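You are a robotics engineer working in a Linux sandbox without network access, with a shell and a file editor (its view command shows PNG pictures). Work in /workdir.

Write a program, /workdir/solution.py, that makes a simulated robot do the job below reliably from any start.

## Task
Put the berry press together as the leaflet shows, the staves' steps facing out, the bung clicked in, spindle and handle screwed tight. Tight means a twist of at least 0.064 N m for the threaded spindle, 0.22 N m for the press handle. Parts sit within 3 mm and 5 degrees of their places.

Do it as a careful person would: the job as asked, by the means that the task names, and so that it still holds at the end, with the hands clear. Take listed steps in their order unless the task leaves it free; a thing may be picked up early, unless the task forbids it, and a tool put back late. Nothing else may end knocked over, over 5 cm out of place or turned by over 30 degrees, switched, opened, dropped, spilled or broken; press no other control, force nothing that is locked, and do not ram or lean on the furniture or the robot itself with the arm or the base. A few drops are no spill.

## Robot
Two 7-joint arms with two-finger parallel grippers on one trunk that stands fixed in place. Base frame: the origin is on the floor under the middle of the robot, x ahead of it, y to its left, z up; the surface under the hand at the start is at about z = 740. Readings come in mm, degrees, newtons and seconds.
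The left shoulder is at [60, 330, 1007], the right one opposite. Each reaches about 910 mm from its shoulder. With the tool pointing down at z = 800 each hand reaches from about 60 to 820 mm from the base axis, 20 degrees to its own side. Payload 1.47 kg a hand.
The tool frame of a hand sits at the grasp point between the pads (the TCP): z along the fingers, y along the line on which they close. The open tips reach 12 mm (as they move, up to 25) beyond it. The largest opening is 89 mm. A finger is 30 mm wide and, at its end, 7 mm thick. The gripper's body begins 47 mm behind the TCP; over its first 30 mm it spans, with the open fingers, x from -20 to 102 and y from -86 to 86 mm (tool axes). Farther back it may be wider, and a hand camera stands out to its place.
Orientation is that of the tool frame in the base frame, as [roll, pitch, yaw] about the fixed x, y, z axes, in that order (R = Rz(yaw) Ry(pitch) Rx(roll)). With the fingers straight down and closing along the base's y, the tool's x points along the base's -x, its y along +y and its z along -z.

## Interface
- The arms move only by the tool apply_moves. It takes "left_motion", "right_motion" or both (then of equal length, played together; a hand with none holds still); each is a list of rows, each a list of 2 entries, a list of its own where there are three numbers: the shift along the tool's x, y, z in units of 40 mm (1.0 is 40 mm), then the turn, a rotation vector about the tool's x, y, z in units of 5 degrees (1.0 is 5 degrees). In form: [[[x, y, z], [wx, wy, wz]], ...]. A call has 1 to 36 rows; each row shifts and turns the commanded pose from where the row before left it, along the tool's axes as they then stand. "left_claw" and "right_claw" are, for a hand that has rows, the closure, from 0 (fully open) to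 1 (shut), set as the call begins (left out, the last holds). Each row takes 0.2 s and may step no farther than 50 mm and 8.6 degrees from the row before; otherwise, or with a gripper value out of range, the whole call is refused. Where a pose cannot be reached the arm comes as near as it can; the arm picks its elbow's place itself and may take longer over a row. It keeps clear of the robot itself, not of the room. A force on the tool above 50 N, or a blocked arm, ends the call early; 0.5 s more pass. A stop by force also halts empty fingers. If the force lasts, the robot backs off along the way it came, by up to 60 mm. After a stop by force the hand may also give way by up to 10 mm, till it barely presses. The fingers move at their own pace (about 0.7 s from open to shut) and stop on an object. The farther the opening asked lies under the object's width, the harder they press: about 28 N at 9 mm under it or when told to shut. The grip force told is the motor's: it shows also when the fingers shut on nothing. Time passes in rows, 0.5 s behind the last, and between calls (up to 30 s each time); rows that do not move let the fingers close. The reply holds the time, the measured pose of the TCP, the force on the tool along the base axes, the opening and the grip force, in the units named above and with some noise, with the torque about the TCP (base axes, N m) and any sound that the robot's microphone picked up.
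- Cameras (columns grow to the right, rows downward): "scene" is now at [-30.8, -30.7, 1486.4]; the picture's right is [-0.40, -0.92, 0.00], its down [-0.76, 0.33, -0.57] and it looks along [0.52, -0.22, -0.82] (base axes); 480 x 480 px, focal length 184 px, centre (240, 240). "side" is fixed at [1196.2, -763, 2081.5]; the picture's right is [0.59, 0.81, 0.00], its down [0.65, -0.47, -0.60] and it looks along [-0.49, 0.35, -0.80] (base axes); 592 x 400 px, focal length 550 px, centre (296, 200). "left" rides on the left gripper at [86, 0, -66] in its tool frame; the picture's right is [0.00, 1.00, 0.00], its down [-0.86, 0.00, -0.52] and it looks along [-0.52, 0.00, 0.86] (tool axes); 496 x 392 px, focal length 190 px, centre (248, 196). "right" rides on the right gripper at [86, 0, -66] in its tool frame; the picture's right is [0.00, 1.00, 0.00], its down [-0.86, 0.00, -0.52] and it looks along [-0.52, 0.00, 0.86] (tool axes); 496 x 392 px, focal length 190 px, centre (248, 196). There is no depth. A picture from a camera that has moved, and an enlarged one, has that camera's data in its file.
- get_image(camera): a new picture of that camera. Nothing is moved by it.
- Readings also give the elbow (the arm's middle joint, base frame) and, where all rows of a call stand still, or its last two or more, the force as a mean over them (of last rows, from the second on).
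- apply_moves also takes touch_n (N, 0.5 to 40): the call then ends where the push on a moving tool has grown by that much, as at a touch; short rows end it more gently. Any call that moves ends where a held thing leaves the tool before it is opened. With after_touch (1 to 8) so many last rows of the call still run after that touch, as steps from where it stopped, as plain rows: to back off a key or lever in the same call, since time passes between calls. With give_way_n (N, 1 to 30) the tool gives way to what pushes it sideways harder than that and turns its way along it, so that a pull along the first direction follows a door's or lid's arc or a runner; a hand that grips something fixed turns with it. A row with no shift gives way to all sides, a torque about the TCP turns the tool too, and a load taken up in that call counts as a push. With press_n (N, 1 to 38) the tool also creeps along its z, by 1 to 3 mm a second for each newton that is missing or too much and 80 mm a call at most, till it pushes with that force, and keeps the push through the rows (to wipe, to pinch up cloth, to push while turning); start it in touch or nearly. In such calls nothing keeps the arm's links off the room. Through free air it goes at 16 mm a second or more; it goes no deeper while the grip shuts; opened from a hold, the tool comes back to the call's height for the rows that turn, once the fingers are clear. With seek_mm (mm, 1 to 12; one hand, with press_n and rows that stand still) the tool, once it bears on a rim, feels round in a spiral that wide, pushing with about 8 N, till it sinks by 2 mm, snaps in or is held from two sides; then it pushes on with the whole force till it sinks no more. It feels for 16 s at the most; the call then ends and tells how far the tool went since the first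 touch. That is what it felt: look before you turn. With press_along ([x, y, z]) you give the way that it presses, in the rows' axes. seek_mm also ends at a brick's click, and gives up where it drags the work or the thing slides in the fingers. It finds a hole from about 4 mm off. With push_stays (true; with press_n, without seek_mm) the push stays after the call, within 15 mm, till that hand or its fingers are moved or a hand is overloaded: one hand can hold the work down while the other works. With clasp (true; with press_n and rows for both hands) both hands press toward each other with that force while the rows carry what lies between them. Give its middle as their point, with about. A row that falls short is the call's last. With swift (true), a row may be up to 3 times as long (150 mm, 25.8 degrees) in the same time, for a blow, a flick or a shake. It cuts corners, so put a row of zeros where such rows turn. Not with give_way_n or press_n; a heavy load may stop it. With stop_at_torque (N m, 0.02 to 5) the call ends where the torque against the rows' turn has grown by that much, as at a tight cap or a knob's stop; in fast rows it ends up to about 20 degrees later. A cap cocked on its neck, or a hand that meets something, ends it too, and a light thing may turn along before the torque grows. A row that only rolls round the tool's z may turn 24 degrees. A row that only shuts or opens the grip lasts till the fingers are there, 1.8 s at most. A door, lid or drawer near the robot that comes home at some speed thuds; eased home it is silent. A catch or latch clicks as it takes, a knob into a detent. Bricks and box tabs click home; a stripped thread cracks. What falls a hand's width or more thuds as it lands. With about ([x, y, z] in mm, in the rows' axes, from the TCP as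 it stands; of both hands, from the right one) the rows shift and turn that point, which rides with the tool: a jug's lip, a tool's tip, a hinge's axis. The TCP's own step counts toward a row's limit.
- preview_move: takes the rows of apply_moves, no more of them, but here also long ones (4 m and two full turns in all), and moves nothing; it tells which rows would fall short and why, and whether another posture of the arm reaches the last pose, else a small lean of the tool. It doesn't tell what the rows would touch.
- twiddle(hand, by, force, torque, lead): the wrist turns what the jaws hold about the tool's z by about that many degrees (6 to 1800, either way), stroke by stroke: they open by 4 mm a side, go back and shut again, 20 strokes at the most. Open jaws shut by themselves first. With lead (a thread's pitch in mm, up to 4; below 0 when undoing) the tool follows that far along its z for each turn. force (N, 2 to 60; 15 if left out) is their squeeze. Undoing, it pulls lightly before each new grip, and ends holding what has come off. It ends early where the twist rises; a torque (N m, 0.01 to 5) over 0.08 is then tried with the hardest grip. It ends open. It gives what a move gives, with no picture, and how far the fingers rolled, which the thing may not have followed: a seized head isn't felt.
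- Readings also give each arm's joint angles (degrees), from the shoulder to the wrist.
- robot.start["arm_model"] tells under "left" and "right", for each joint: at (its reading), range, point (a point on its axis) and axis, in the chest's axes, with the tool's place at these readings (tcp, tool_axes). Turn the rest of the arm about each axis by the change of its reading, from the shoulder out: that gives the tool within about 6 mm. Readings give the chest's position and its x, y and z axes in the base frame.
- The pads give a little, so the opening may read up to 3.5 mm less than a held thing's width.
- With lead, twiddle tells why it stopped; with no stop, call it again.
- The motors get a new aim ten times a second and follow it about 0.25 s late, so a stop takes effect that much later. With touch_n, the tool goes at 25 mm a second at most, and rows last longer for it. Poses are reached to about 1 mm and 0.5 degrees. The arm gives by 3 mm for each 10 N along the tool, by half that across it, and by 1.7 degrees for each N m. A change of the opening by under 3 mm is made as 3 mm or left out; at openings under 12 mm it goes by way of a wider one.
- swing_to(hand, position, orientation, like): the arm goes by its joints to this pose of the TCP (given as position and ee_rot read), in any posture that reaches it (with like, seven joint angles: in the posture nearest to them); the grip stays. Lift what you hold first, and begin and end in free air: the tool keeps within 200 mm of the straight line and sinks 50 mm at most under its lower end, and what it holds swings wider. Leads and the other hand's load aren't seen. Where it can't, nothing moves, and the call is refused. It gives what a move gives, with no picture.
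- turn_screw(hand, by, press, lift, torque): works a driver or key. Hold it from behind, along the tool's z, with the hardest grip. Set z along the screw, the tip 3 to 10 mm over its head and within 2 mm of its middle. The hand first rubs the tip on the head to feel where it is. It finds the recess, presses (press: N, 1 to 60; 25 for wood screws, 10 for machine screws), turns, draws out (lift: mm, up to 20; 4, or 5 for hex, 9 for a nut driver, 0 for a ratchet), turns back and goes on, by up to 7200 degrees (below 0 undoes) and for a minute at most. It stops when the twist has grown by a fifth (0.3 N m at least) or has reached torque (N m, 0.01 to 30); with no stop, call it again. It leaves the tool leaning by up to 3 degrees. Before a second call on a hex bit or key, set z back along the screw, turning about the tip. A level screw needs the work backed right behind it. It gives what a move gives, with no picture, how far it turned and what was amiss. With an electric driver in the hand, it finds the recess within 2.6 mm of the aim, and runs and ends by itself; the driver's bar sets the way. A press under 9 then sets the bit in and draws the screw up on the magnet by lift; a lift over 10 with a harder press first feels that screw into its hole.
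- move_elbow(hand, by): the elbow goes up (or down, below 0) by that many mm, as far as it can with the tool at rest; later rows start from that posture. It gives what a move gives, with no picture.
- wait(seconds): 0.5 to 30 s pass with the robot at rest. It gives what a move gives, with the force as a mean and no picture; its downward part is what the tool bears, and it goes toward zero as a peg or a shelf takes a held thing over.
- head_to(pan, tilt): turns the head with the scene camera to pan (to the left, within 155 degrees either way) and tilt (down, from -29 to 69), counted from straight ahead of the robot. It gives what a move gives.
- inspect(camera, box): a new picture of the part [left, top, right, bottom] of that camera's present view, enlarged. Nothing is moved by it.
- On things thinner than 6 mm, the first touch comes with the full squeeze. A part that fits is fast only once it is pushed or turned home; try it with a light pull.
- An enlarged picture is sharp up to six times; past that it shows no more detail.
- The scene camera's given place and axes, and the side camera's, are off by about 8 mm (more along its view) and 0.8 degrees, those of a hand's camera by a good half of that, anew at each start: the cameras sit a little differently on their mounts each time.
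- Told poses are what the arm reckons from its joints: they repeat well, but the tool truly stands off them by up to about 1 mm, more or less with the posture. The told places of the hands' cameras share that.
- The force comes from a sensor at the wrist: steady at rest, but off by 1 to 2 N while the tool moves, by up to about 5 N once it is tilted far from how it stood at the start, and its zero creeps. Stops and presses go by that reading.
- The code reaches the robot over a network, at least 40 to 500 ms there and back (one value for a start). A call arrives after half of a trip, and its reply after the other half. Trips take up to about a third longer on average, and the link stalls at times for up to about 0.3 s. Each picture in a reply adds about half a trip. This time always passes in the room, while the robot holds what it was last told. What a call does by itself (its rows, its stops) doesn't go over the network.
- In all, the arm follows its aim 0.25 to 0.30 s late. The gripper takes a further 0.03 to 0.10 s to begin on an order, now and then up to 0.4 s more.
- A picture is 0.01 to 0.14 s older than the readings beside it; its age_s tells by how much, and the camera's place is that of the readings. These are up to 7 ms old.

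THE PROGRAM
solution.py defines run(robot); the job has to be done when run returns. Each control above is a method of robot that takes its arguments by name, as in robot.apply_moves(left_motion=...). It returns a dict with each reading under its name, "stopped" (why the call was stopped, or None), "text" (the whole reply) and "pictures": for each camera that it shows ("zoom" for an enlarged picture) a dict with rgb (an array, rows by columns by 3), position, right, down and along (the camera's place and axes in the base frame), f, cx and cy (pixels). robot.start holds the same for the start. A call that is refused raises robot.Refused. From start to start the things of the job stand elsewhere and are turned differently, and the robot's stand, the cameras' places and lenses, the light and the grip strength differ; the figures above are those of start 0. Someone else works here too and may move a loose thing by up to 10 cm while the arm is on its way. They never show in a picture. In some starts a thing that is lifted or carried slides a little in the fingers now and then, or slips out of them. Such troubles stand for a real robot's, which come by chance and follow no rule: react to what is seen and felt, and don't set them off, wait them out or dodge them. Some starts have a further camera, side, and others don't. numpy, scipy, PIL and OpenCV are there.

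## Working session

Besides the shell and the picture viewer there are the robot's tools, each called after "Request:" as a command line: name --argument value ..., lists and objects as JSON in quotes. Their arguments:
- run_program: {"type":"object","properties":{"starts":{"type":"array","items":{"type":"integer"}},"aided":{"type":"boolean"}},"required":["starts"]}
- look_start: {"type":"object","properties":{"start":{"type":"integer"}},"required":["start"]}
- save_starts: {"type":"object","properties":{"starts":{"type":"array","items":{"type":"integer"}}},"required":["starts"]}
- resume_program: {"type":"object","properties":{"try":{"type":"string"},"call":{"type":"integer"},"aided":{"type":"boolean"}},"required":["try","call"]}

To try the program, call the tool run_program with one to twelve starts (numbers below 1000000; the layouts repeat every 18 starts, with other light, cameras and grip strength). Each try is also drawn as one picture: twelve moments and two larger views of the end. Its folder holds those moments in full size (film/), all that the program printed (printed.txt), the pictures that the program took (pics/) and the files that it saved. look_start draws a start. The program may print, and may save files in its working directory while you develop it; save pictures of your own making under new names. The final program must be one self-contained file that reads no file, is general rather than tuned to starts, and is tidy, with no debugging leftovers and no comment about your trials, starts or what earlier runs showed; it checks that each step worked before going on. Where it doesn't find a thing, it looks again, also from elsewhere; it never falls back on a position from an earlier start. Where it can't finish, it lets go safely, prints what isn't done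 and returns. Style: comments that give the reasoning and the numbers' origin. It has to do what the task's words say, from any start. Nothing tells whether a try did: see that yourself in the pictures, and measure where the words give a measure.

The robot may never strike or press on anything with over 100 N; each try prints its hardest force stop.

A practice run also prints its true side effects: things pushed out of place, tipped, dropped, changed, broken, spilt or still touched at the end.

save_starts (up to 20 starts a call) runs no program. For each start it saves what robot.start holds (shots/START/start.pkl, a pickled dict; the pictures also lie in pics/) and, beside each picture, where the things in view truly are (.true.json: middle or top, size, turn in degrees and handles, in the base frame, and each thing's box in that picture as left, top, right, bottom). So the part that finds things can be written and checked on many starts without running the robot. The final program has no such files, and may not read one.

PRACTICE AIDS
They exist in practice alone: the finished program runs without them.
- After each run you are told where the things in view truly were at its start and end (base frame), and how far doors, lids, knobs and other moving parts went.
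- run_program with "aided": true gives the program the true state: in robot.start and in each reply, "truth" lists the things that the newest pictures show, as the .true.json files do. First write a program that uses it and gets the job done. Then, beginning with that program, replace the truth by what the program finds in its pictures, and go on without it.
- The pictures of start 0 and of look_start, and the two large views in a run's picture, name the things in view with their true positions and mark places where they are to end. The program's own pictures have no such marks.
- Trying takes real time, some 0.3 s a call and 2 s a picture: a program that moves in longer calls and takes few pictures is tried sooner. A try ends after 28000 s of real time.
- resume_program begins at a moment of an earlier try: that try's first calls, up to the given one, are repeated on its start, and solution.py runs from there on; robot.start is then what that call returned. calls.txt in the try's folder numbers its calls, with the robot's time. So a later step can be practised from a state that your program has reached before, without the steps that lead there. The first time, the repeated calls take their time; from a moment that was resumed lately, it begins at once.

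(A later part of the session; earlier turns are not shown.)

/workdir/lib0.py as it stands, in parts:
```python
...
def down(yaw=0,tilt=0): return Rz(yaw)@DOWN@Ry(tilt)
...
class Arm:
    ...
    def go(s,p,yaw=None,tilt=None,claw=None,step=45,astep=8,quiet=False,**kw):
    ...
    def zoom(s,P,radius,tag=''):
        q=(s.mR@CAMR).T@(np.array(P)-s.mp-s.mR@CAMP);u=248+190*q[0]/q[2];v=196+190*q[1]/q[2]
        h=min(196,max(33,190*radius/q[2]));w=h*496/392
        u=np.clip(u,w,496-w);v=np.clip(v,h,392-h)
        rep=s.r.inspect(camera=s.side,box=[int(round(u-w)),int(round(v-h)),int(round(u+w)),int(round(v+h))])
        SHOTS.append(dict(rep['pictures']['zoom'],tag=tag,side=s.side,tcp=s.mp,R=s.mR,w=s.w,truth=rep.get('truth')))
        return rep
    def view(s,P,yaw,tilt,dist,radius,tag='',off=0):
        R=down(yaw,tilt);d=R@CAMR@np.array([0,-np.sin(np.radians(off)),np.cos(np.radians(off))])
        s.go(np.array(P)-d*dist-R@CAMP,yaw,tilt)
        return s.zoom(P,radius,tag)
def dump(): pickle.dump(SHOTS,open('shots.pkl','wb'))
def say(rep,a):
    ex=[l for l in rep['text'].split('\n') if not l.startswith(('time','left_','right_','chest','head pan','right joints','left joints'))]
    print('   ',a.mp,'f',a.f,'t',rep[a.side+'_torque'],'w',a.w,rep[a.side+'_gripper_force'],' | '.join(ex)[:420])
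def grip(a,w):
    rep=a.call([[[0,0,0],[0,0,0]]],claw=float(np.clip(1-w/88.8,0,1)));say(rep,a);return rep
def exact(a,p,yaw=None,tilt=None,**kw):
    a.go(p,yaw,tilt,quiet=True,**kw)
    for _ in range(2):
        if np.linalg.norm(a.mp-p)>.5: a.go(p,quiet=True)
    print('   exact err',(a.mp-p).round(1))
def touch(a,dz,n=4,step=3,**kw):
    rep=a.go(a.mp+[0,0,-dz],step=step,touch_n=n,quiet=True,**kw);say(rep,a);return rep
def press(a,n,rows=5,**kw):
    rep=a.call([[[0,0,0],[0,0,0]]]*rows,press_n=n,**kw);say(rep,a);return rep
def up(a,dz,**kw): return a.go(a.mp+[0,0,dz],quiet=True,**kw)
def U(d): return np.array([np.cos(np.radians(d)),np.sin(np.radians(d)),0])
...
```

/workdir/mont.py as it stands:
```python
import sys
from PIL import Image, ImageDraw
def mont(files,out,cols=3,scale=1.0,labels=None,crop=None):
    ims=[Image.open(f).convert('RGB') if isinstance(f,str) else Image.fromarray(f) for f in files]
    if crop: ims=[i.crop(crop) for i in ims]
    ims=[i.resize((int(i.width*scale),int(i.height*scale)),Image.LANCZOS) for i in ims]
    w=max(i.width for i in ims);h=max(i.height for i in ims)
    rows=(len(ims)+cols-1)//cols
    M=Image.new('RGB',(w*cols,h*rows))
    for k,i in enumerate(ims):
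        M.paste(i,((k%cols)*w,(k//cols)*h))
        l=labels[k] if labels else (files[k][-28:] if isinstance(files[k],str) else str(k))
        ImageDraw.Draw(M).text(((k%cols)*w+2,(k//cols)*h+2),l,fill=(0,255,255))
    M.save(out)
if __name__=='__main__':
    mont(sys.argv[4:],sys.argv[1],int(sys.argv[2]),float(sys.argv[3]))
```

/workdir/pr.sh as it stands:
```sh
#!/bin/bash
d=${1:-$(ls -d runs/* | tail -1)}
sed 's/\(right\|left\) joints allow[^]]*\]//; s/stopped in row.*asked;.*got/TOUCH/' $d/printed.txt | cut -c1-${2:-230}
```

```bash
cd /workdir && ./pr.sh "" 330
```

```text
[ 455.1 -171.9  899. ] 89.9
   exact err [-0.3  0.   0.4]
    [ 454.8 -170.5  881.6] f [-2.5 -0.1  3.9] t [-0.42, 0.06, -0.18] w 15.9 27.7 
    [ 455.3 -170.1  871.6] f [-0.8  1.1  3. ] t [-0.32, 0.0, -0.07] w 15.9 27.6 
    [ 454.6 -170.8  866.5] f [-0.8  0.6  2.8] t [-0.35, -0.02, -0.1] w 15.9 27.8 
   truth [([455.0, -250.0, 851.0], -90.0, 2)]
    [ 454.4 -171.   866.8] f [ 0.4  0.3 -0.1] t [-0.05, 0.05, 0.01] w 27.6 0.1 
   truth [([453.0, -250.0, 850.0], -91.0, 2)]
   truth [([424.0, -207.0, 812.0], 126.0, 0), ([487.0, -207.0, 813.0], 54.0, 0), ([505.0, -267.0, 813.0], -19.0, 2), ([455.0, -304.0, 812.0], -90.0, 0), ([404.0, -267.0, 812.0], -162.0, 0), ([404.0, -233.0, 812.0], 162.0, 0), ([455.0, -196.0, 812.0], 90.0, 0), ([506.0, -234.0, 813.0], 18.0, 1), ([486.0, -293.0, 813.0], -54.0, 0)
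   exact err [-0.1 -0.1  0.4]
    [ 454.5 -328.2  872.2] f [-0.3  0.1  0.1] t [-0.08, 0.0, 0.02] w 15.9 27.9 
   truth [([454.0, -250.0, 850.0], -90.0, 2)]
    [ 455.5 -328.3  871.1] f [0.4 0.5 1.5] t [-0.13, -0.05, -0.01] w 15.9 27.4 
   truth [([456.0, -250.0, 850.0], -90.0, 1)]
    [ 454.4 -328.3  870.1] f [0.2 0.6 4. ] t [0.19, 0.02, 0.0] w 15.9 28.2 
   truth [([455.0, -249.0, 849.0], -90.0, 1)]
    [ 455.2 -327.4  868.8] f [0.2 0.2 4.9] t [0.3, 0.03, -0.03] w 15.9 28.0 
   truth [([455.0, -249.0, 849.0], -90.0, 0)]
    [ 454.6 -328.   868.2] f [0.6 1.6 6.3] t [0.33, 0.09, -0.02] w 15.9 27.3 
   truth [([455.0, -250.0, 849.0], -90.0, 0)]
    [ 454.7 -327.9  868.1] f [-1.7  0.7 10.4] t [0.2, 0.12, 0.14] w 15.9 28.4 
   truth [([455.0, -250.0, 849.0], -90.0, 0)]
    [ 454.8 -328.2  868. ] f [-1.8  0.2 12.8] t [0.12, 0.12, 0.08] w 15.9 27.7 
   truth [([455.0, -250.0, 849.0], -90.0, 0)]
    [ 454.7 -328.2  868. ] f [ 0.2  0.3 -0.1] t [-0.06, 0.02, 0.01] w 27.6 0.2 
   truth [([455.0, -250.0, 849.0], -90.0, 0)]
   truth [([423.0, -207.0, 812.0], 126.0, 0), ([487.0, -207.0, 812.0], 54.0, 0), ([506.0, -266.0, 812.0], -18.0, 0), ([455.0, -304.0, 812.0], -90.0, 0), ([404.0, -267.0, 812.0], -162.0, 0), ([404.0, -233.0, 812.0], 162.0, 0), ([455.0, -196.0, 812.0], 90.0, 0), ([506.0, -234.0, 812.0], 18.0, 0), ([486.0, -293.0, 812.0], -54.0, 0)
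```

```bash
cd /workdir
cat > main0.py <<'E'
B=np.array([454.5,-250.1,740]);BY=180.1
def run(robot):
    L=Arm(robot,'left');R=Arm(robot,'right')
    L.go([380,300,1050],60)
    print('bung')
    c=np.array([334.6,-74.5,748.46]);h=U(110.9);phi=55
    R.go([340,-100,900],110.9,0,claw=.6)
    corner=c+h*8;corner[2]=741.5
    Rp=down(110.9,phi);p=corner-Rp@[-16,0,25.2]
    R.go(p+60*Z,110.9,phi);exact(R,p);grip(R,0)
    sh=R.mR.T@(c-h*21-R.mp)
    up(R,100);R.zoom(R.mp+R.mR@[0,0,25],35,'held')
    spot=np.array([340,-90,740.])
    yaw=250
    Rq=down(yaw,phi-90);q=spot-Rq@sh
    R.go(q+100*Z,yaw,0)
    R.go(q+60*Z,yaw,phi-90);R.zoom(spot+70*Z,50,'held')
    exact(R,q+6*Z);R.zoom(spot+20*Z,35,'held')
    touch(R,12,1.5,1);print('peg end',(R.mp+R.mR@sh-spot).round(1));R.zoom(spot+20*Z,35,'held')
    grip(R,34);R.go(R.mp-R.mR[:,2]*50,quiet=True);R.zoom(spot+20*Z,35,'stood')
    R.go(spot+[0,0,130],90,0);R.zoom(spot+20*Z,35,'stood')
    R.go(spot+[0,0,80],90,0);R.zoom(spot+20*Z,35,'stood')
    R.go(spot+[0,0,80],180,0);R.zoom(spot+20*Z,35,'stood')
    dump()
E
cat lib0.py main0.py > solution.py
```

```text
(no output)
```

Request:
run_program --starts '[0]' --aided true

```text
start 0: the program ran to its end; ended at 37 s after 25 calls; force stops 0; side effects: none; picture: runs/017_start0/film.png
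truly, at the start (base frame, mm): oak stave middle [495.0, 138.0, 798.0], turned 180.0 degrees; oak stave middle [495.0, 84.0, 798.0], turned 180.0 degrees; oak stave middle [495.0, 30.0, 798.0], turned 180.0 degrees; oak stave middle [495.0, -24.0, 798.0], turned 180.0 degrees; oak stave middle [495.0, -78.0, 798.0], turned 180.0 degrees; oak stave middle [545.0, 138.0, 798.0], turned 180.0 degrees; oak stave middle [545.0, 84.0, 798.0], turned 180.0 degrees; oak stave middle [545.0, 30.0, 798.0], turned 180.0 degrees; oak stave middle [545.0, -24.0, 798.0], turned 180.0 degrees; oak stave middle [545.0, -78.0, 798.0], turned 180.0 degrees; steel hoop middle [601.0, -513.0, 748.0], turned 4.0 degrees; pressing plate middle [309.0, -425.0, 757.0], turned -85.0 degrees; spacer block middle [388.0, -16.0, 757.0], turned -5.0 degrees; spacer block middle [669.0, 149.0, 757.0], turned 147.0 degrees; iron pressure washer middle [401.0, -401.0, 745.0], turned 76.0 degrees; threaded spindle middle [385.0, -549.0, 801.0], turned -76.0 degrees
truly, at the end (base frame, mm): oak stave middle [495.0, 138.0, 798.0], turned 180.0 degrees; oak stave middle [495.0, 84.0, 798.0], turned 180.0 degrees; oak stave middle [495.0, 30.0, 798.0], turned 180.0 degrees; oak stave middle [495.0, -24.0, 798.0], turned 180.0 degrees; oak stave middle [495.0, -78.0, 798.0], turned 180.0 degrees; oak stave middle [545.0, 138.0, 798.0], turned 180.0 degrees; oak stave middle [545.0, 84.0, 798.0], turned 180.0 degrees; oak stave middle [545.0, 30.0, 798.0], turned 180.0 degrees; oak stave middle [545.0, -24.0, 798.0], turned 180.0 degrees; oak stave middle [545.0, -78.0, 798.0], turned 180.0 degrees; steel hoop middle [601.0, -513.0, 748.0], turned 4.0 degrees; pressing plate middle [309.0, -425.0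, 757.0], turned -85.0 degrees; spacer block middle [389.0, -16.0, 757.0], turned -5.0 degrees; spacer block middle [669.0, 149.0, 757.0], turned 147.0 degrees; iron pressure washer middle [401.0, -401.0, 745.0], turned 76.0 degrees; threaded spindle middle [385.0, -549.0, 801.0], turned -76.0 degrees
l [ 380.  300. 1050.] 60 0 err [-0.3  0.5  0.3] [-0.3  0.1  0. ] f [-0.2 -0.2 -0.2] w 88.8 None [15, -31, -8, 132, -4, 79, -111]
bung
r [ 340. -100.  900.] 111 0 err [-0.7 -0.1  0.5] [-0.3  0.1 -0. ] f [0.  0.  0.7] w 36.0 None [-17, -26, 54, 144, 26, 56, 88]
r [327.7 -56.3 829.1] 111 55 err [1.5 0.5 0.8] [ 0.2 -0.2 -0.2] f [ 0.  -0.1 -0.4] w 36.0 None [-55, -53, 114, 117, 4, 74, 121]
   exact err [ 0.3 -0.1  0. ]
    [327.7 -56.4 769. ] f [ 0.1 -0.3 -0.6] t [-0.04, -0.03, 0.01] w 15.9 28.5 
r [346.7 -70.7 880.4] 250 0 err [0.6 0.9 0.4] [-0. -0. -0.] f [ 0.1 -0.3  0. ] w 15.9 None [36, -9, 7, 142, 1, 47, -29]
r [346.7 -70.7 840.4] 250 -35 err [ 0.2  0.3 -0.2] [-0.3 -0.2 -0.2] f [-0.3 -0.2 -0.5] w 15.9 None [40, 21, 10, 113, -15, 81, -12]
   exact err [-0.1  0.1  0.2]
    [346.3 -70.6 780. ] f [0.  0.3 0.3] t [-0.01, 0.0, 0.0] w 15.9 27.9 stopped in row 9 (right hand): the force on the tool changed by as much as was asked; the commanded pose now lies on the row's line, as far along as the tool got
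peg end [-0.5  0.  -0.4]
    [346.4 -70.6 780. ] f [-0.1  0.1  0. ] t [0.0, -0.02, 0.01] w 34.4 0.0 
r [340. -90. 870.] 90 0 err [ 0.4  0.1 -0.4] [-0.1  0.1 -0.5] f [-0.2 -0.5  0.1] w 34.4 None [27, -11, 14, 146, 4, 45, 128]
r [340. -90. 820.] 90 0 err [0.  0.1 0.4] [-0.1  0.2  0.1] f [0.1 0.  0.2] w 34.4 None [26, -4, 14, 149, 2, 35, 129]
r [340. -90. 820.] 180 0 err [ 0.2  0.2 -0.1] [ 0.3 -0.2  0.2] f [ 0.3 -0.1  0. ] w 34.4 None [30, -4, 11, 149, 1, 35, 39]
```

```bash
cd /workdir && d=$(ls -d runs/* | tail -1); python3 mont.py m.png 4 0.8 $(ls $d/pics/*zoom.png); tail -3 $d/calls.txt
```

```text
23 33.4 s inspect
24 36.6 s apply_moves
25 36.8 s inspect
```

View /workdir/m.png

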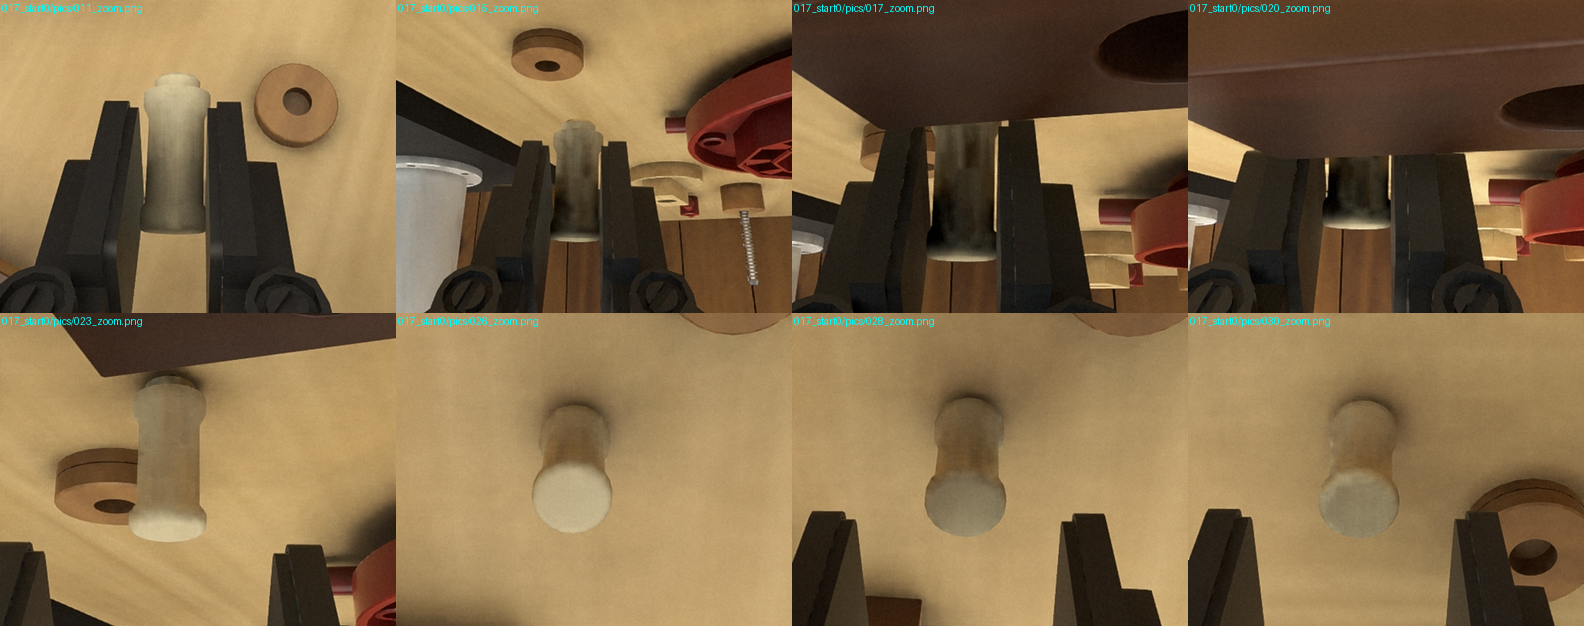

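```bash
cd /workdir
cat > main0.py <<'E'
B=np.array([454.5,-250.1,740]);BY=180.1
def run(robot):
    R=Arm(robot,'right')
    spot=np.array([339.5,-90,740.])
    R.go(spot+[0,0,80],180,0,claw=.6)
    exact(R,spot+[0,0,37-10.5+25.3]);grip(R,0);up(R,80);R.zoom(R.mp-35*Z,35,'held')
    seat=B+81.7*U(BY)+22*Z
    dz=R.mp[2]-80-740
    R.go(seat+(dz+30)*Z,180);R.zoom(seat+20*Z,35,'held')
    exact(R,seat+(dz+3)*Z);R.zoom(seat+10*Z,35,'held')
    touch(R,12,2,1);print('peg end',R.mp[2]-dz-740);R.zoom(seat+10*Z,35,'held')
    for k in range(12):
        rep=R.go([seat[0],seat[1],R.mp[2]-1.5*(1+k*.7)],quiet=True,step=2);say(rep,R);print('peg end',R.mp[2]-dz-740)
        if R.f[2]>30:break
    R.zoom(seat+10*Z,35,'held')
    grip(R,30);up(R,50);R.zoom(seat+10*Z,35,'held')
    dump()
E
cat lib0.py main0.py > solution.py
```

```text
(no output)
```

Request:
resume_program --try "017_start0" --call 25 --aided true

```text
start 0: the program ran to its end; ended at 63 s after 25 calls; force stops 0; side effects: none; picture: runs/018_start0/film.png
truly, at the start (base frame, mm): oak stave middle [495.0, 138.0, 798.0], turned 180.0 degrees; oak stave middle [495.0, 84.0, 798.0], turned 180.0 degrees; oak stave middle [495.0, 30.0, 798.0], turned 180.0 degrees; oak stave middle [495.0, -24.0, 798.0], turned 180.0 degrees; oak stave middle [495.0, -78.0, 798.0], turned 180.0 degrees; oak stave middle [545.0, 138.0, 798.0], turned 180.0 degrees; oak stave middle [545.0, 84.0, 798.0], turned 180.0 degrees; oak stave middle [545.0, 30.0, 798.0], turned 180.0 degrees; oak stave middle [545.0, -24.0, 798.0], turned 180.0 degrees; oak stave middle [545.0, -78.0, 798.0], turned 180.0 degrees; steel hoop middle [601.0, -513.0, 748.0], turned 4.0 degrees; pressing plate middle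 [309.0, -425.0, 757.0], turned -85.0 degrees; spacer block middle [388.0, -16.0, 757.0], turned -5.0 degrees; spacer block middle [669.0, 149.0, 757.0], turned 147.0 degrees; iron pressure washer middle [401.0, -401.0, 745.0], turned 76.0 degrees; threaded spindle middle [385.0, -549.0, 801.0], turned -76.0 degrees
truly, at the end (base frame, mm): oak stave middle [495.0, 138.0, 798.0], turned 180.0 degrees; oak stave middle [495.0, 84.0, 798.0], turned 180.0 degrees; oak stave middle [495.0, 30.0, 798.0], turned 180.0 degrees; oak stave middle [495.0, -24.0, 798.0], turned 180.0 degrees; oak stave middle [495.0, -78.0, 798.0], turned 180.0 degrees; oak stave middle [545.0, 138.0, 798.0], turned 180.0 degrees; oak stave middle [545.0, 84.0, 798.0], turned 180.0 degrees; oak stave middle [545.0, 30.0, 798.0], turned 180.0 degrees; oak stave middle [545.0, -24.0, 798.0], turned 180.0 degrees; oak stave middle [545.0, -78.0, 798.0], turned 180.0 degrees; steel hoop middle [601.0, -513.0, 748.0], turned 4.0 degrees; pressing plate middle [309.0, -425.0, 757.0], turned -85.0 degrees; spacer block middle [389.0, -16.0, 757.0], turned -5.0 degrees; spacer block middle [669.0, 149.0, 757.0], turned 147.0 degrees; iron pressure washer middle [401.0, -401.0, 745.0], turned 76.0 degrees; threaded spindle middle [385.0, -549.0, 801.0], turned -76.0 degrees
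r [339.5 -90.  820. ] 180 0 err [ 0.   0.2 -0.2] [-0.2  0.   0. ] f [ 0.2 -0.1  0. ] w 34.4 None [30, -4, 11, 149, 1, 35, 40]
   exact err [-0.3 -0.5  0.3]
    [339.6 -90.5 792.1] f [0.1 0.1 0. ] t [-0.01, 0.02, 0.0] w 15.9 27.6 
r [ 372.8 -250.2  843.6] 180 0 err [0.6 0.3 0. ] [-0.   0.2  0.1] f [0. 0. 0.] w 16.4 None [21, -16, -7, 156, -3, 40, 17]
   exact err [ 0.2 -0.1  0.4]
    [ 373.1 -250.1  815.9] f [ 0.1 -0.2  0.1] t [0.03, 0.02, 0.01] w 16.4 27.5 stopped in row 3 (right hand): the force on the tool changed by as much as was asked; the commanded pose now lies on the row's line, as far along as the tool got
peg end 24.299999999999955
    [ 373.2 -250.2  815.8] f [-0.8 -0.7  2.7] t [0.02, 0.05, 0.01] w 16.4 27.9 
peg end 24.199999999999932
    [ 372.8 -250.1  814. ] f [-0.5 -1.2  4.8] t [-0.06, 0.03, 0.0] w 16.4 28.3 
peg end 22.399999999999977
    [ 373.6 -249.9  813.6] f [-2.4 -2.5 12.1] t [-0.11, 0.07, 0.01] w 16.4 28.2 
peg end 22.0
    [ 375.1 -249.9  812.9] f [-2.3 -1.3 18.9] t [-0.04, 0.03, 0.01] w 16.4 28.3 
peg end 21.299999999999955
    [ 375.4 -249.   811.7] f [-3.  -1.6 27.6] t [0.02, 0.05, 0.0] w 16.4 27.8 
peg end 20.100000000000023
    [ 373.2 -249.9  805.2] f [-0.6 -0.7 28. ] t [0.03, 0.04, 0.03] w 16.4 27.9 heard: snap
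peg end 13.600000000000023
    [ 373.8 -249.9  797.8] f [-0.3  2.2 27.5] t [-0.01, 0.02, 0.02] w 16.4 28.0 
peg end 6.199999999999932
    [ 373.8 -250.   796.1] f [-4.3  2.  45.1] t [-0.69, 0.35, 0.15] w 16.4 28.0 
peg end 4.5
    [ 374.1 -250.1  797. ] f [0.  0.3 0. ] t [-0.04, 0.0, 0.01] w 29.6 0.0 heard: pop
```

```bash
cd /workdir && d=$(ls -d runs/* | tail -1); python3 mont.py m.png 3 0.8 $(ls $d/pics/*zoom.png | tail -6); tail -3 $d/calls.txt;  ./pr.sh "" 330 | head -8
```

```text
48 61.1 s apply_moves
49 62.2 s apply_moves
50 62.4 s inspect
r [339.5 -90.  820. ] 180 0 err [ 0.   0.2 -0.2] [-0.2  0.   0. ] f [ 0.2 -0.1  0. ] w 34.4 None [30, -4, 11, 149, 1, 35, 40]
   exact err [-0.3 -0.5  0.3]
    [339.6 -90.5 792.1] f [0.1 0.1 0. ] t [-0.01, 0.02, 0.0] w 15.9 27.6 
r [ 372.8 -250.2  843.6] 180 0 err [0.6 0.3 0. ] [-0.   0.2  0.1] f [0. 0. 0.] w 16.4 None [21, -16, -7, 156, -3, 40, 17]
   exact err [ 0.2 -0.1  0.4]
    [ 373.1 -250.1  815.9] f [ 0.1 -0.2  0.1] t [0.03, 0.02, 0.01] w 16.4 27.5 TOUCH
peg end 24.299999999999955
    [ 373.2 -250.2  815.8] f [-0.8 -0.7  2.7] t [0.02, 0.05, 0.01] w 16.4 27.9 
```

View /workdir/m.png

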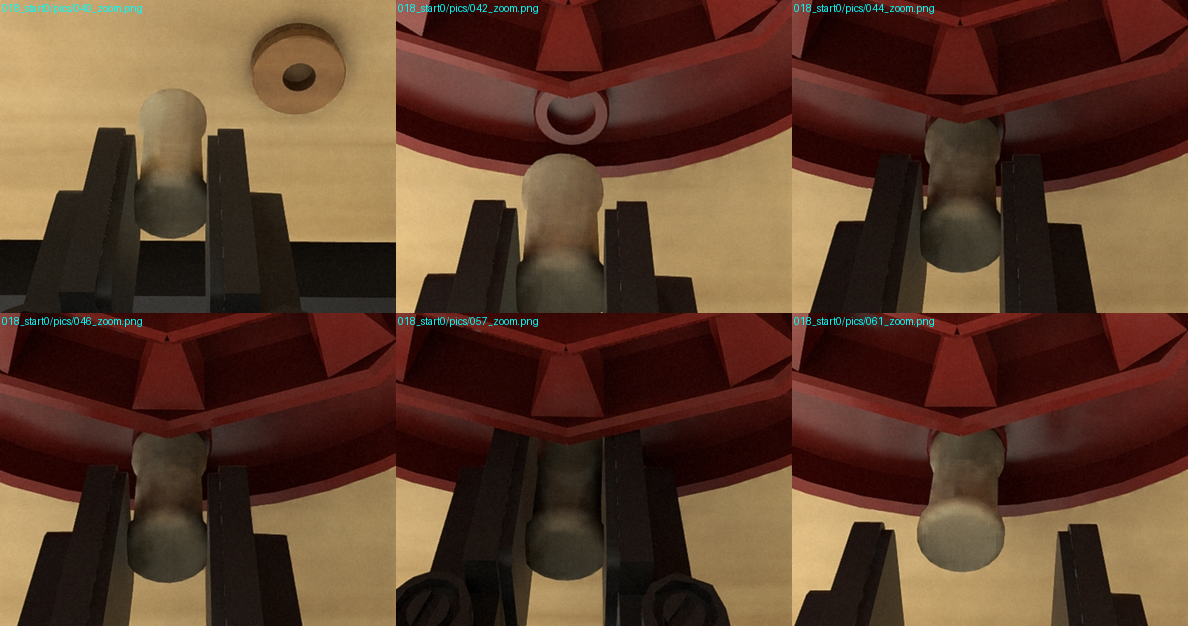

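```bash
cd /workdir && sed -n '30,40p' runs/018_start0/calls.txt; cat > main0.py <<'E'
B=np.array([454.5,-250.1,740]);BY=180.1
def run(robot):
    R=Arm(robot,'right')
    seat=B+81.7*U(BY)+22*Z
    dz=51.6
    print(R.mp)
    R.go([seat[0],seat[1],R.mp[2]-3],quiet=True,step=1);say(R.rep,R);print('peg end',R.mp[2]-dz-740)
    grip(R,30);up(R,60)
    def views(tag):
        R.view(seat+12*Z,90,-10,170,30,tag)
        R.view(seat+12*Z,270,-10,170,30,tag)
        R.go(seat+(32+25+25)*Z,180,0,quiet=True)
    views('before')
    grip(R,0);exact(R,seat+(32+24.7+8)*Z)
    touch(R,15,2,1);print('head top',R.mp[2]-24.7-740)
    for n in (6,10,14,18,22,26,30):
        rep=press(R,n,rows=3);print(n,'head top',R.mp[2]-24.7-740)
    up(R,60);print(R.rep['text'][-100:]);grip(R,60)
    views('after')
    grip(R,30);exact(R,seat+(32-10+25.3)*Z);grip(R,0)
    for k in range(8):
        rep=R.go([seat[0],seat[1],R.mp[2]+1.5+k],quiet=True,step=2);say(rep,R)
        if 'pop' in rep['text']:break
    dump()
E
cat lib0.py main0.py > solution.py
```

```text
30 41.9 s apply_moves
31 43.0 s apply_moves
32 43.1 s inspect
33 45.0 s apply_moves
34 45.1 s inspect
35 46.1 s apply_moves
36 46.3 s inspect
37 47.8 s apply_moves
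38 47.9 s inspect
39 48.9 s apply_moves
40 50.0 s apply_moves
```

Request:
resume_program --try "018_start0" --call 37 --aided true

```text
start 0: the program ran to its end; ended at 103 s after 35 calls; force stops 0; side effects: berry bung is still touched; picture: runs/019_start0/film.png
truly, at the start (base frame, mm): oak stave middle [495.0, 138.0, 798.0], turned 180.0 degrees; oak stave middle [495.0, 84.0, 798.0], turned 180.0 degrees; oak stave middle [495.0, 30.0, 798.0], turned 180.0 degrees; oak stave middle [495.0, -24.0, 798.0], turned 180.0 degrees; oak stave middle [495.0, -78.0, 798.0], turned 180.0 degrees; oak stave middle [545.0, 138.0, 798.0], turned 180.0 degrees; oak stave middle [545.0, 84.0, 798.0], turned 180.0 degrees; oak stave middle [545.0, 30.0, 798.0], turned 180.0 degrees; oak stave middle [545.0, -24.0, 798.0], turned 180.0 degrees; oak stave middle [545.0, -78.0, 798.0], turned 180.0 degrees; steel hoop middle [601.0, -513.0, 748.0], turned 4.0 degrees; pressing plate middle [309.0, -425.0, 757.0], turned -85.0 degrees; spacer block middle [388.0, -16.0, 757.0], turned -5.0 degrees; spacer block middle [669.0, 149.0, 757.0], turned 147.0 degrees; iron pressure washer middle [401.0, -401.0, 745.0], turned 76.0 degrees; threaded spindle middle [385.0, -549.0, 801.0], turned -76.0 degrees
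truly, at the end (base frame, mm): oak stave middle [495.0, 138.0, 798.0], turned 180.0 degrees; oak stave middle [495.0, 84.0, 798.0], turned 180.0 degrees; oak stave middle [495.0, 30.0, 798.0], turned 180.0 degrees; oak stave middle [495.0, -24.0, 798.0], turned 180.0 degrees; oak stave middle [495.0, -78.0, 798.0], turned 180.0 degrees; oak stave middle [545.0, 138.0, 798.0], turned 180.0 degrees; oak stave middle [545.0, 84.0, 798.0], turned 180.0 degrees; oak stave middle [545.0, 30.0, 798.0], turned 180.0 degrees; oak stave middle [545.0, -24.0, 798.0], turned 180.0 degrees; oak stave middle [545.0, -78.0, 798.0], turned 180.0 degrees; steel hoop middle [601.0, -513.0, 748.0], turned 4.0 degrees; pressing plate middle [309.0, -425.0, 757.0], turned -85.0 degrees; spacer block middle [389.0, -16.0, 757.0], turned -5.0 degrees; spacer block middle [669.0, 149.0, 757.0], turned 147.0 degrees; iron pressure washer middle [401.0, -401.0, 745.0], turned 76.0 degrees; threaded spindle middle [385.0, -549.0, 801.0], turned -76.0 degrees
955
    [ 373.  -250.3  812.5] f [-0.1 -0.2  0. ] t [0.04, -0.01, 0.02] w 29.6 0.0 
r [ 372.8 -266.   851.9] 90 -10 err [-0.3  0.   0. ] [-0.  -0.3 -0.3] f [ 0.3 -0.1  0.2] w 29.6 None [8, -19, -1, 158, 15, 41, 86]
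r [ 372.8 -234.5  851.9] 270 -10 err [0.7 0.1 0. ] [-0.3  0.4  0.5] f [0. 0. 0.] w 29.6 None [26, -14, -4, 151, -14, 47, -58]
    [ 372.1 -250.6  844.1] f [ 0.  -0.1  0.4] t [0.0, -0.01, 0.01] w 0.0 22.3 
   exact err [0.2 0.2 0.3]
    [ 373.4 -250.   822.8] f [ 0.1 -0.1  0.5] t [0.0, 0.0, 0.01] w 0.0 23.1 stopped in row 6 (right hand): the force on the tool changed by as much as was asked; the commanded pose now lies on the row's line, as far along as the tool got
head top 58.09999999999991
    [ 374.9 -249.7  822.6] f [0.1 0.  7.1] t [0.0, 0.04, 0.01] w 0.0 22.3 
6 head top 57.89999999999998
    [ 375.2 -249.1  822.7] f [-0.4 -0.5 10.8] t [-0.04, 0.08, 0.01] w 0.0 22.0 
10 head top 58.0
    [ 375.3 -249.4  822.7] f [-1.   0.  12.6] t [0.0, 0.12, 0.02] w 0.0 22.0 
14 head top 58.0
    [ 375.6 -248.9  822.6] f [-2.8 -1.2 17.7] t [-0.08, 0.21, 0.02] w 0.0 22.0 
18 head top 57.89999999999998
    [ 376.1 -249.1  822.3] f [-3.8 -1.3 21.9] t [-0.07, 0.28, 0.01] w 0.0 21.8 
22 head top 57.59999999999991
    [ 374.9 -249.3  821.3] f [-7.7 -2.2 25.6] t [-0.06, 0.28, 0.02] w 0.0 22.0 heard: snap
26 head top 56.59999999999991
    [ 375.3 -249.2  821.2] f [-8.3 -3.7 29.8] t [-0.08, 0.3, 0.0] w 0.0 22.5 
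30 head top 56.5
007.0]
chest axes: [[1.0, 0.0, 0.0], [0.0, 1.0, 0.0], [0.0, 0.0, 1.0]]
head pan, tilt: [-23.3, 55.5]
    [ 372.8 -250.   868. ] f [ 0.1  0.3 -0.1] t [-0.04, 0.01, 0.01] w 60.0 0.0 
r [ 372.8 -266.   851.9] 90 -10 err [ 1.1 -0.1  0.5] [0.1 0.1 0. ] f [ 0.1 -0.1  0.1] w 60.0 None [4, -19, 2, 157, 16, 42, 84]
r [ 372.8 -234.5  851.9] 270 -10 err [-0.6 -0.2  0.1] [-0.1 -0.1  0.2] f [ 0.   0.1 -0.1] w 60.0 None [23, -14, -1, 152, -13, 47, -59]
    [ 372.  -250.4  843.9] f [0.2 0.1 0.2] t [-0.02, 0.02, 0.02] w 30.0 0.1 
   exact err [-0.   0.   0.1]
    [ 372.7 -250.   809.4] f [-0.3  0.9  0. ] t [0.0, -0.04, 0.01] w 16.4 28.4 
    [ 372.8 -250.   809.4] f [-0.4  2.7 -4.6] t [-0.02, -0.05, 0.0] w 16.4 28.1 
    [ 372.7 -250.2  809.4] f [  2.5   5.5 -10.3] t [0.01, -0.07, 0.01] w 16.4 27.8 
    [ 372.7 -251.7  810.1] f [  6.5   0.5 -17.7] t [0.01, -0.01, 0.04] w 16.4 27.8 
    [ 373.  -250.5  814. ] f [  7.2  -0.4 -18. ] t [-0.01, -0.08, -0.01] w 16.4 28.4 
    [ 373.5 -249.2  827.7] f [ 0.4  0.  -0.1] t [-0.01, 0.05, 0.01] w 16.4 27.9 heard: pop
```

```bash
cd /workdir && d=$(ls -d runs/* | tail -1); python3 mont.py m.png 4 0.8 $(ls $d/pics/*zoom.png | tail -4); tail -1 $d/calls.txt;  ./pr.sh "" 200 | head -14
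```

```text
72 102.8 s apply_moves
[ 372.8 -250.1  815.9]
    [ 373.3 -250.1  813.9] f [-0.1 -0.5  2.2] t [0.01, 0.0, 0.01] w 16.4 28.0 
peg end 22.299999999999955
    [ 373.  -250.3  812.5] f [-0.1 -0.2  0. ] t [0.04, -0.01, 0.02] w 29.6 0.0 
r [ 372.8 -266.   851.9] 90 -10 err [-0.3  0.   0. ] [-0.  -0.3 -0.3] f [ 0.3 -0.1  0.2] w 29.6 None [8, -19, -1, 158, 15, 41, 86]
r [ 372.8 -234.5  851.9] 270 -10 err [0.7 0.1 0. ] [-0.3  0.4  0.5] f [0. 0. 0.] w 29.6 None [26, -14, -4, 151, -14, 47, -58]
    [ 372.1 -250.6  844.1] f [ 0.  -0.1  0.4] t [0.0, -0.01, 0.01] w 0.0 22.3 
   exact err [0.2 0.2 0.3]
    [ 373.4 -250.   822.8] f [ 0.1 -0.1  0.5] t [0.0, 0.0, 0.01] w 0.0 23.1 TOUCH
head top 58.09999999999991
    [ 374.9 -249.7  822.6] f [0.1 0.  7.1] t [0.0, 0.04, 0.01] w 0.0 22.3 
6 head top 57.89999999999998
    [ 375.2 -249.1  822.7] f [-0.4 -0.5 10.8] t [-0.04, 0.08, 0.01] w 0.0 22.0 
10 head top 58.0
```

View /workdir/m.png

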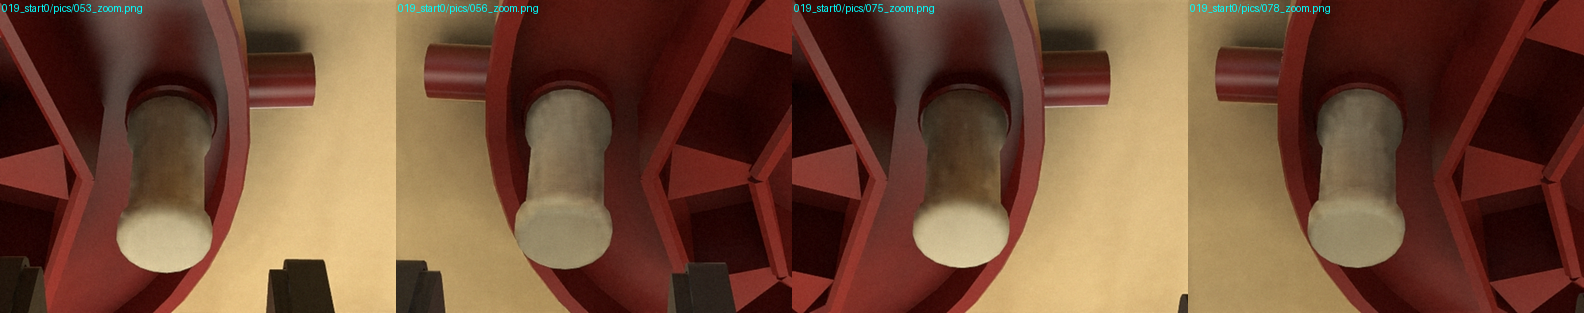

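```bash
cd /workdir
python3 -c "
import pickle
S=pickle.load(open('runs/012_start0/shots.pkl','rb'))
for s in S: print(s['tag'],s['tcp'],[(t['name'],t['centre'],t['yaw'],t['tilt']) for t in s['truth'] if 'stave' not in t['name']])
S=pickle.load(open('runs/011_start0/shots.pkl','rb'))
s=S[-1];print(s['tag'],s['tcp'],[(t['name'],t['centre'],t['yaw'],t['tilt']) for t in s['truth'] if 'stave' not in t['name']])
"; ./pr.sh runs/012_start0 500 | head -9; python3 -c "
import pickle,numpy as np
st=pickle.load(open('shots/0/start.pkl','rb'))
print(st.keys()); import pprint; pprint.pprint(st['arm_model'],width=200)"
```

```text
handle [ 454.5 -249.8  920. ] [('steel hoop', [453.0, -248.0, 856.0], -90.0, 7), ('pressing plate', [455.0, -249.0, 777.0], -90.0, 0), ('spacer block', [456.0, -251.0, 811.0], -1.0, 0), ('spacer block', [456.0, -251.0, 845.0], 90.0, 0), ('iron pressure washer', [454.0, -250.0, 867.0], 165.0, 0), ('threaded spindle', [455.0, -250.0, 838.0], 14.0, 0)]
handle [ 455.  -250.   925.1] [('steel hoop', [452.0, -248.0, 857.0], -90.0, 8), ('pressing plate', [455.0, -249.0, 777.0], -90.0, 0), ('spacer block', [456.0, -251.0, 811.0], 0.0, 0), ('spacer block', [456.0, -251.0, 845.0], 90.0, 0), ('iron pressure washer', [454.0, -250.0, 867.0], 165.0, 0), ('threaded spindle', [455.0, -250.0, 838.0], 22.0, 0)]
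    [ 454.9 -249.7  925.1] f [ 2.1 -1.   1.6] t [-0.05, 0.0, 0.02] w 28.1 27.6 
    [ 454.3 -249.8  923.3] f [ 0.7 -0.2 -0.6] t [-0.04, 0.0, 0.04] w 28.1 28.5 right hand out of reach, approached as far as the arm can: row 8 (row 8: joint 7 at its end (1 is at the shoulder); short by 0.0 mm and 2.0 degrees) | 
    [ 454.5 -250.3  922.1] f [ 0.4  0.  -0.4] t [-0.01, 0.04, 0.0] w 38.4 0.1 
    [ 454.5 -249.7  930.7] f [0.5 0.3 0. ] t [-0.05, 0.06, 0.01] w 42.0 0.1 fingers rolled: 720.0 | strokes: 6
    [ 454.7 -249.4  922.8] f [ 0.3  0.2 -0.4] t [-0.05, 0.04, 0.02] w 42.0 0.1 fingers rolled: 720.0 | strokes: 6
    [ 454.5 -249.8  920. ] f [ 0.3  0.2 -0.5] t [-0.04, 0.04, 0.01] w 41.6 0.0 fingers rolled: 220.0 | strokes: 4 | stopped: the twist at the wrist rose to the torque asked for
    [ 454.5 -249.8  920. ] f [ 0.2  0.2 -0.4] t [-0.02, 0.06, 0.02] w 26.0 28.1 
0 0.35 30.6 False; 1 0.44 28.6 False; 2 0.41 26.4 False; 3 0.4 24.5 False; 4 0.38 22.5 False; 5 0.36 20.4 False; 6 0.34 18.4 False; 7 0.33 16.4 False; 8 0.33 14.4 False; 9 0.3 12.4 False; 10 0.29 10.3 False; 11 0.27 8.2 False; 12 0.24 6.1 False; 13 0.23 4.2 False; 14 0.2 2.2 False; 15 0.17 0.1 False; 16 0.16 -1.9 False; 17 0.13 -4.1 False; 18 0.08 -6.1 False; 19 0.06 -8.2 False; 20 0.03 -10.2 False; 21 -0.03 -12.2 False; 22 -0.08 -14.4 False; 23 0.15 -16.0 False; 24 0.43 -17.5 False; 25 0.44 -19
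dict_keys(['stopped', 'text', 'time', 'left_position', 'left_ee_rot', 'left_force', 'left_torque', 'left_gripper_width', 'left_gripper_force', 'left_joint angles', 'left_elbow', 'right_position', 'right_ee_rot', 'right_force', 'right_torque', 'right_gripper_width', 'right_gripper_force', 'right_joint angles', 'right_elbow', 'chest position', 'chest axes', 'head pan, tilt', 'pictures', 'arm_model'])
{'left': {'at': [35.37, -8.98, 4.92, 112.7, 0.84, 76.13, -139.99],
          'axis': [[0.0, 0.0, -1.0], [0.5789, 0.8154, 0.0], [0.1273, -0.0904, -0.9877], [0.6459, 0.7633, 0.0134], [-0.7436, 0.625, 0.2377], [0.6433, 0.7656, -0.0008], [-0.0011, 0.002, 1.0]],
          'point': [[60.0, 330.0, 0.0], [60.0, 330.0, 0.0], [22.7, 356.5, 289.4], [62.2, 322.9, 297.6], [330.3, 96.2, 291.4], [330.3, 96.2, 291.4], [388.6, 47.1, 194.6]],
          'range': [[-175.0, 175.0], [-116.0, 118.0], [-175.0, 175.0], [-3.0, 181.0], [-175.0, 175.0], [-95.0, 178.0], [-175.0, 175.0]],
          'slides': [False, False, False, False, False, False, False],
          'tcp': [388.8, 46.8, 44.8],
          'tool_axes': [[-1.0, 0.0005, -0.0011], [0.0005, 1.0, -0.002], [0.0011, -0.002, -1.0]]},
 'right': {'at': [-60.89, -22.74, 47.41, 114.41, 16.73, 81.82, 161.74],
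           'axis': [[0.0, 0.0, 1.0], [0.8737, 0.4865, 0.0], [-0.188, 0.3377, 0.9223], [0.2609, 0.9225, -0.2846], [0.94, -0.3099, -0.1429], [0.3132, 0.9497, 0.0004], [-0.0004, 0.0005, -1.0]],
           'point': [[60.0, -330.0, 0.0], [60.0, -330.0, 0.0], [4.9, -231.1, 270.2], [54.6, -240.9, 284.0], [393.6, -329.2, 308.5], [393.6, -329.2, 308.5], [465.7, -352.9, 211.4]],
           'range': [[-175.0, 175.0], [-116.0, 118.0], [-175.0, 175.0], [-3.0, 181.0], [-175.0, 175.0], [-95.0, 178.0], [-175.0, 175.0]],
           'slides': [False, False, False, False, False, False, False],
           'tcp': [465.7, -352.9, 61.6],
           'tool_axes': [[-1.0, -0.0001, 0.0004], [-0.0001, 1.0, 0.0005], [-0.0004, 0.0005, -1.0]]}}
```

```bash
cd /workdir
python3 - <<'E'
import pickle,json,glob,numpy as np
A={}
for s in range(18):
    d={}
    for f in glob.glob(f'shots/{s}/pics/*.true.json'):
        for t in json.load(open(f))['things']: d[(t['name'],tuple(t['centre']))]=t
    for k,t in d.items(): A.setdefault(k[0],[]).append(t['centre'])
    st=pickle.load(open(f'shots/{s}/start.pkl','rb'))
    print(s,sorted({t['yaw'] for k,t in d.items() if 'stave' in k[0]}),st['right_position'],st['right_ee_rot'],st['left_position'],{k:(round(v['f']),v['rgb'].shape[:2]) for k,v in st['pictures'].items() if k in('left','right')}, st['chest position'], [round(x) for x in st['right_joint angles']][-1],[round(x) for x in st['left_joint angles']][-1])
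for k,v in A.items(): v=np.array(v);print(k,v.min(0),v.max(0))
E
python3 mont.py m.png 2 1.6 shots/0/pics/000_side.png shots/4/pics/000_scene.png; ls shots/*/pics/000_side.png
```

```text
0 [180.0] [465.6, -352.9, 1068.6] [180.0, 0.0, -180.0] [388.6, 46.8, 1051.9] {'right': (190, (392, 496)), 'left': (190, (392, 496))} [0.0, 0.1, 1007.0] 162 -140
1 [174.0] [442.5, -256.5, 1000.2] [-180.0, 0.0, 180.0] [438.5, 146.8, 987.8] {'right': (190, (392, 496)), 'left': (190, (392, 496))} [-0.2, 0.1, 1007.1] -141 -152
2 [-165.0] [407.4, -219.4, 1024.6] [-180.0, 0.1, 179.9] [442.4, 134.3, 1062.6] {'right': (190, (392, 496)), 'left': (190, (392, 496))} [0.1, -0.1, 1006.9] -138 -149
3 [175.0] [404.3, -225.8, 1091.2] [180.0, 0.0, 179.9] [433.6, 161.8, 1042.0] {'right': (190, (392, 496)), 'left': (190, (392, 496))} [-0.1, 0.1, 1007.1] -139 -153
4 [-166.0] [439.1, -146.5, 1048.5] [180.0, 0.0, 179.9] [557.7, 339.3, 1004.4] {'right': (190, (392, 496)), 'left': (190, (392, 496))} [0.1, -0.1, 1007.1] -142 -148
5 [179.0] [368.7, -279.8, 1081.3] [-180.0, 0.0, -180.0] [377.0, 105.0, 1072.5] {'right': (190, (392, 496)), 'left': (190, (392, 496))} [0.1, -0.3, 1007.0] -139 -143
6 [-170.0] [439.9, -143.0, 1061.9] [179.9, 0.1, 179.9] [409.1, 216.3, 1094.1] {'right': (190, (392, 496)), 'left': (190, (392, 496))} [0.1, -0.0, 1007.0] -142 -151
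7 [-179.0] [441.0, -139.9, 1049.5] [-180.0, 0.0, -180.0] [450.4, 266.1, 1022.0] {'right': (190, (392, 496)), 'left': (190, (392, 496))} [-0.0, -0.1, 1007.1] -142 -149
8 [-165.0] [436.5, -153.6, 994.9] [180.0, 0.0, 179.9] [429.2, 172.8, 1020.9] {'right': (190, (392, 496)), 'left': (190, (392, 496))} [-0.1, -0.1, 1006.9] -141 -153
9 [-170.0] [367.1, -136.1, 1085.5] [180.0, 0.1, 179.9] [452.5, 209.6, 1062.6] {'right': (190, (392, 496)), 'left': (190, (392, 496))} [0.1, 0.0, 1007.1] -139 -151
10 [-170.0] [379.3, -265.2, 1094.3] [179.9, 0.1, 179.8] [387.9, 54.7, 1062.4] {'right': (190, (392, 496)), 'left': (190, (392, 496))} [-0.0, 0.2, 1006.9] -139 -141
11 [169.0] [430.8, -170.1, 1024.9] [-180.0, 0.0, 179.9] [448.8, 113.5, 1050.5] {'right': (190, (392, 496)), 'left': (190, (392, 496))} [0.1, 0.2, 1006.9] -140 -151
12 [170.0] [370.3, -126.3, 1072.8] [-180.0, 0.0, 179.8] [356.4, 599.3, 1086.5] {'right': (190, (392, 496)), 'left': (190, (392, 496))} [0.0, -0.1, 1006.9] -138 136
13 [-173.0] [431.6, -249.1, 1039.6] [180.0, 0.0, 179.9] [379.1, 97.0, 1090.8] {'right': (190, (392, 496)), 'left': (190, (392, 496))} [-0.1, 0.0, 1006.9] -135 -142
14 [173.0] [439.0, -149.0, 1011.4] [180.0, 0.0, 179.9] [420.5, 193.0, 1009.5] {'right': (190, (392, 496)), 'left': (190, (392, 496))} [-0.0, 0.0, 1007.0] -142 -155
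15 [168.0] [493.3, -78.7, 1020.8] [180.0, 0.0, 180.0] [512.2, 282.6, 984.8] {'right': (190, (392, 496)), 'left': (190, (392, 496))} [-0.1, -0.1, 1007.2] -148 -151
16 [175.0] [432.2, -164.1, 1030.8] [-179.9, 0.0, 180.0] [437.0, 153.2, 1041.4] {'right': (190, (392, 496)), 'left': (190, (392, 496))} [-0.1, 0.0, 1007.0] -140 -152
17 [174.0] [430.7, -169.7, 1000.6] [180.0, 0.0, 179.9] [455.6, 265.1, 1012.7] {'right': (190, (392, 496)), 'left': (190, (392, 496))} [-0.1, -0.0, 1007.0] -140 -149
oak stave [ 366. -125.  798.] [683. 294. 798.]
steel hoop [ 467. -548.  748.] [ 787. -339.  748.]
pressing plate [ 285. -553.  757.] [ 654. -315.  757.]
spacer block [ 268. -271.  757.] [709. 396. 757.]
iron pressure washer [ 279. -692.  745.] [ 682. -246.  745.]
threaded spindle [ 299. -717.  801.] [ 650. -466.  801.]
shots/0/pics/000_side.png
shots/1/pics/000_side.png
shots/10/pics/000_side.png
shots/11/pics/000_side.png
shots/12/pics/000_side.png
shots/13/pics/000_side.png
shots/14/pics/000_side.png
shots/15/pics/000_side.png
shots/16/pics/000_side.png
shots/17/pics/000_side.png
shots/2/pics/000_side.png
shots/3/pics/000_side.png
shots/4/pics/000_side.png
shots/5/pics/000_side.png
shots/6/pics/000_side.png
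shots/7/pics/000_side.png
shots/8/pics/000_side.png
shots/9/pics/000_side.png
```

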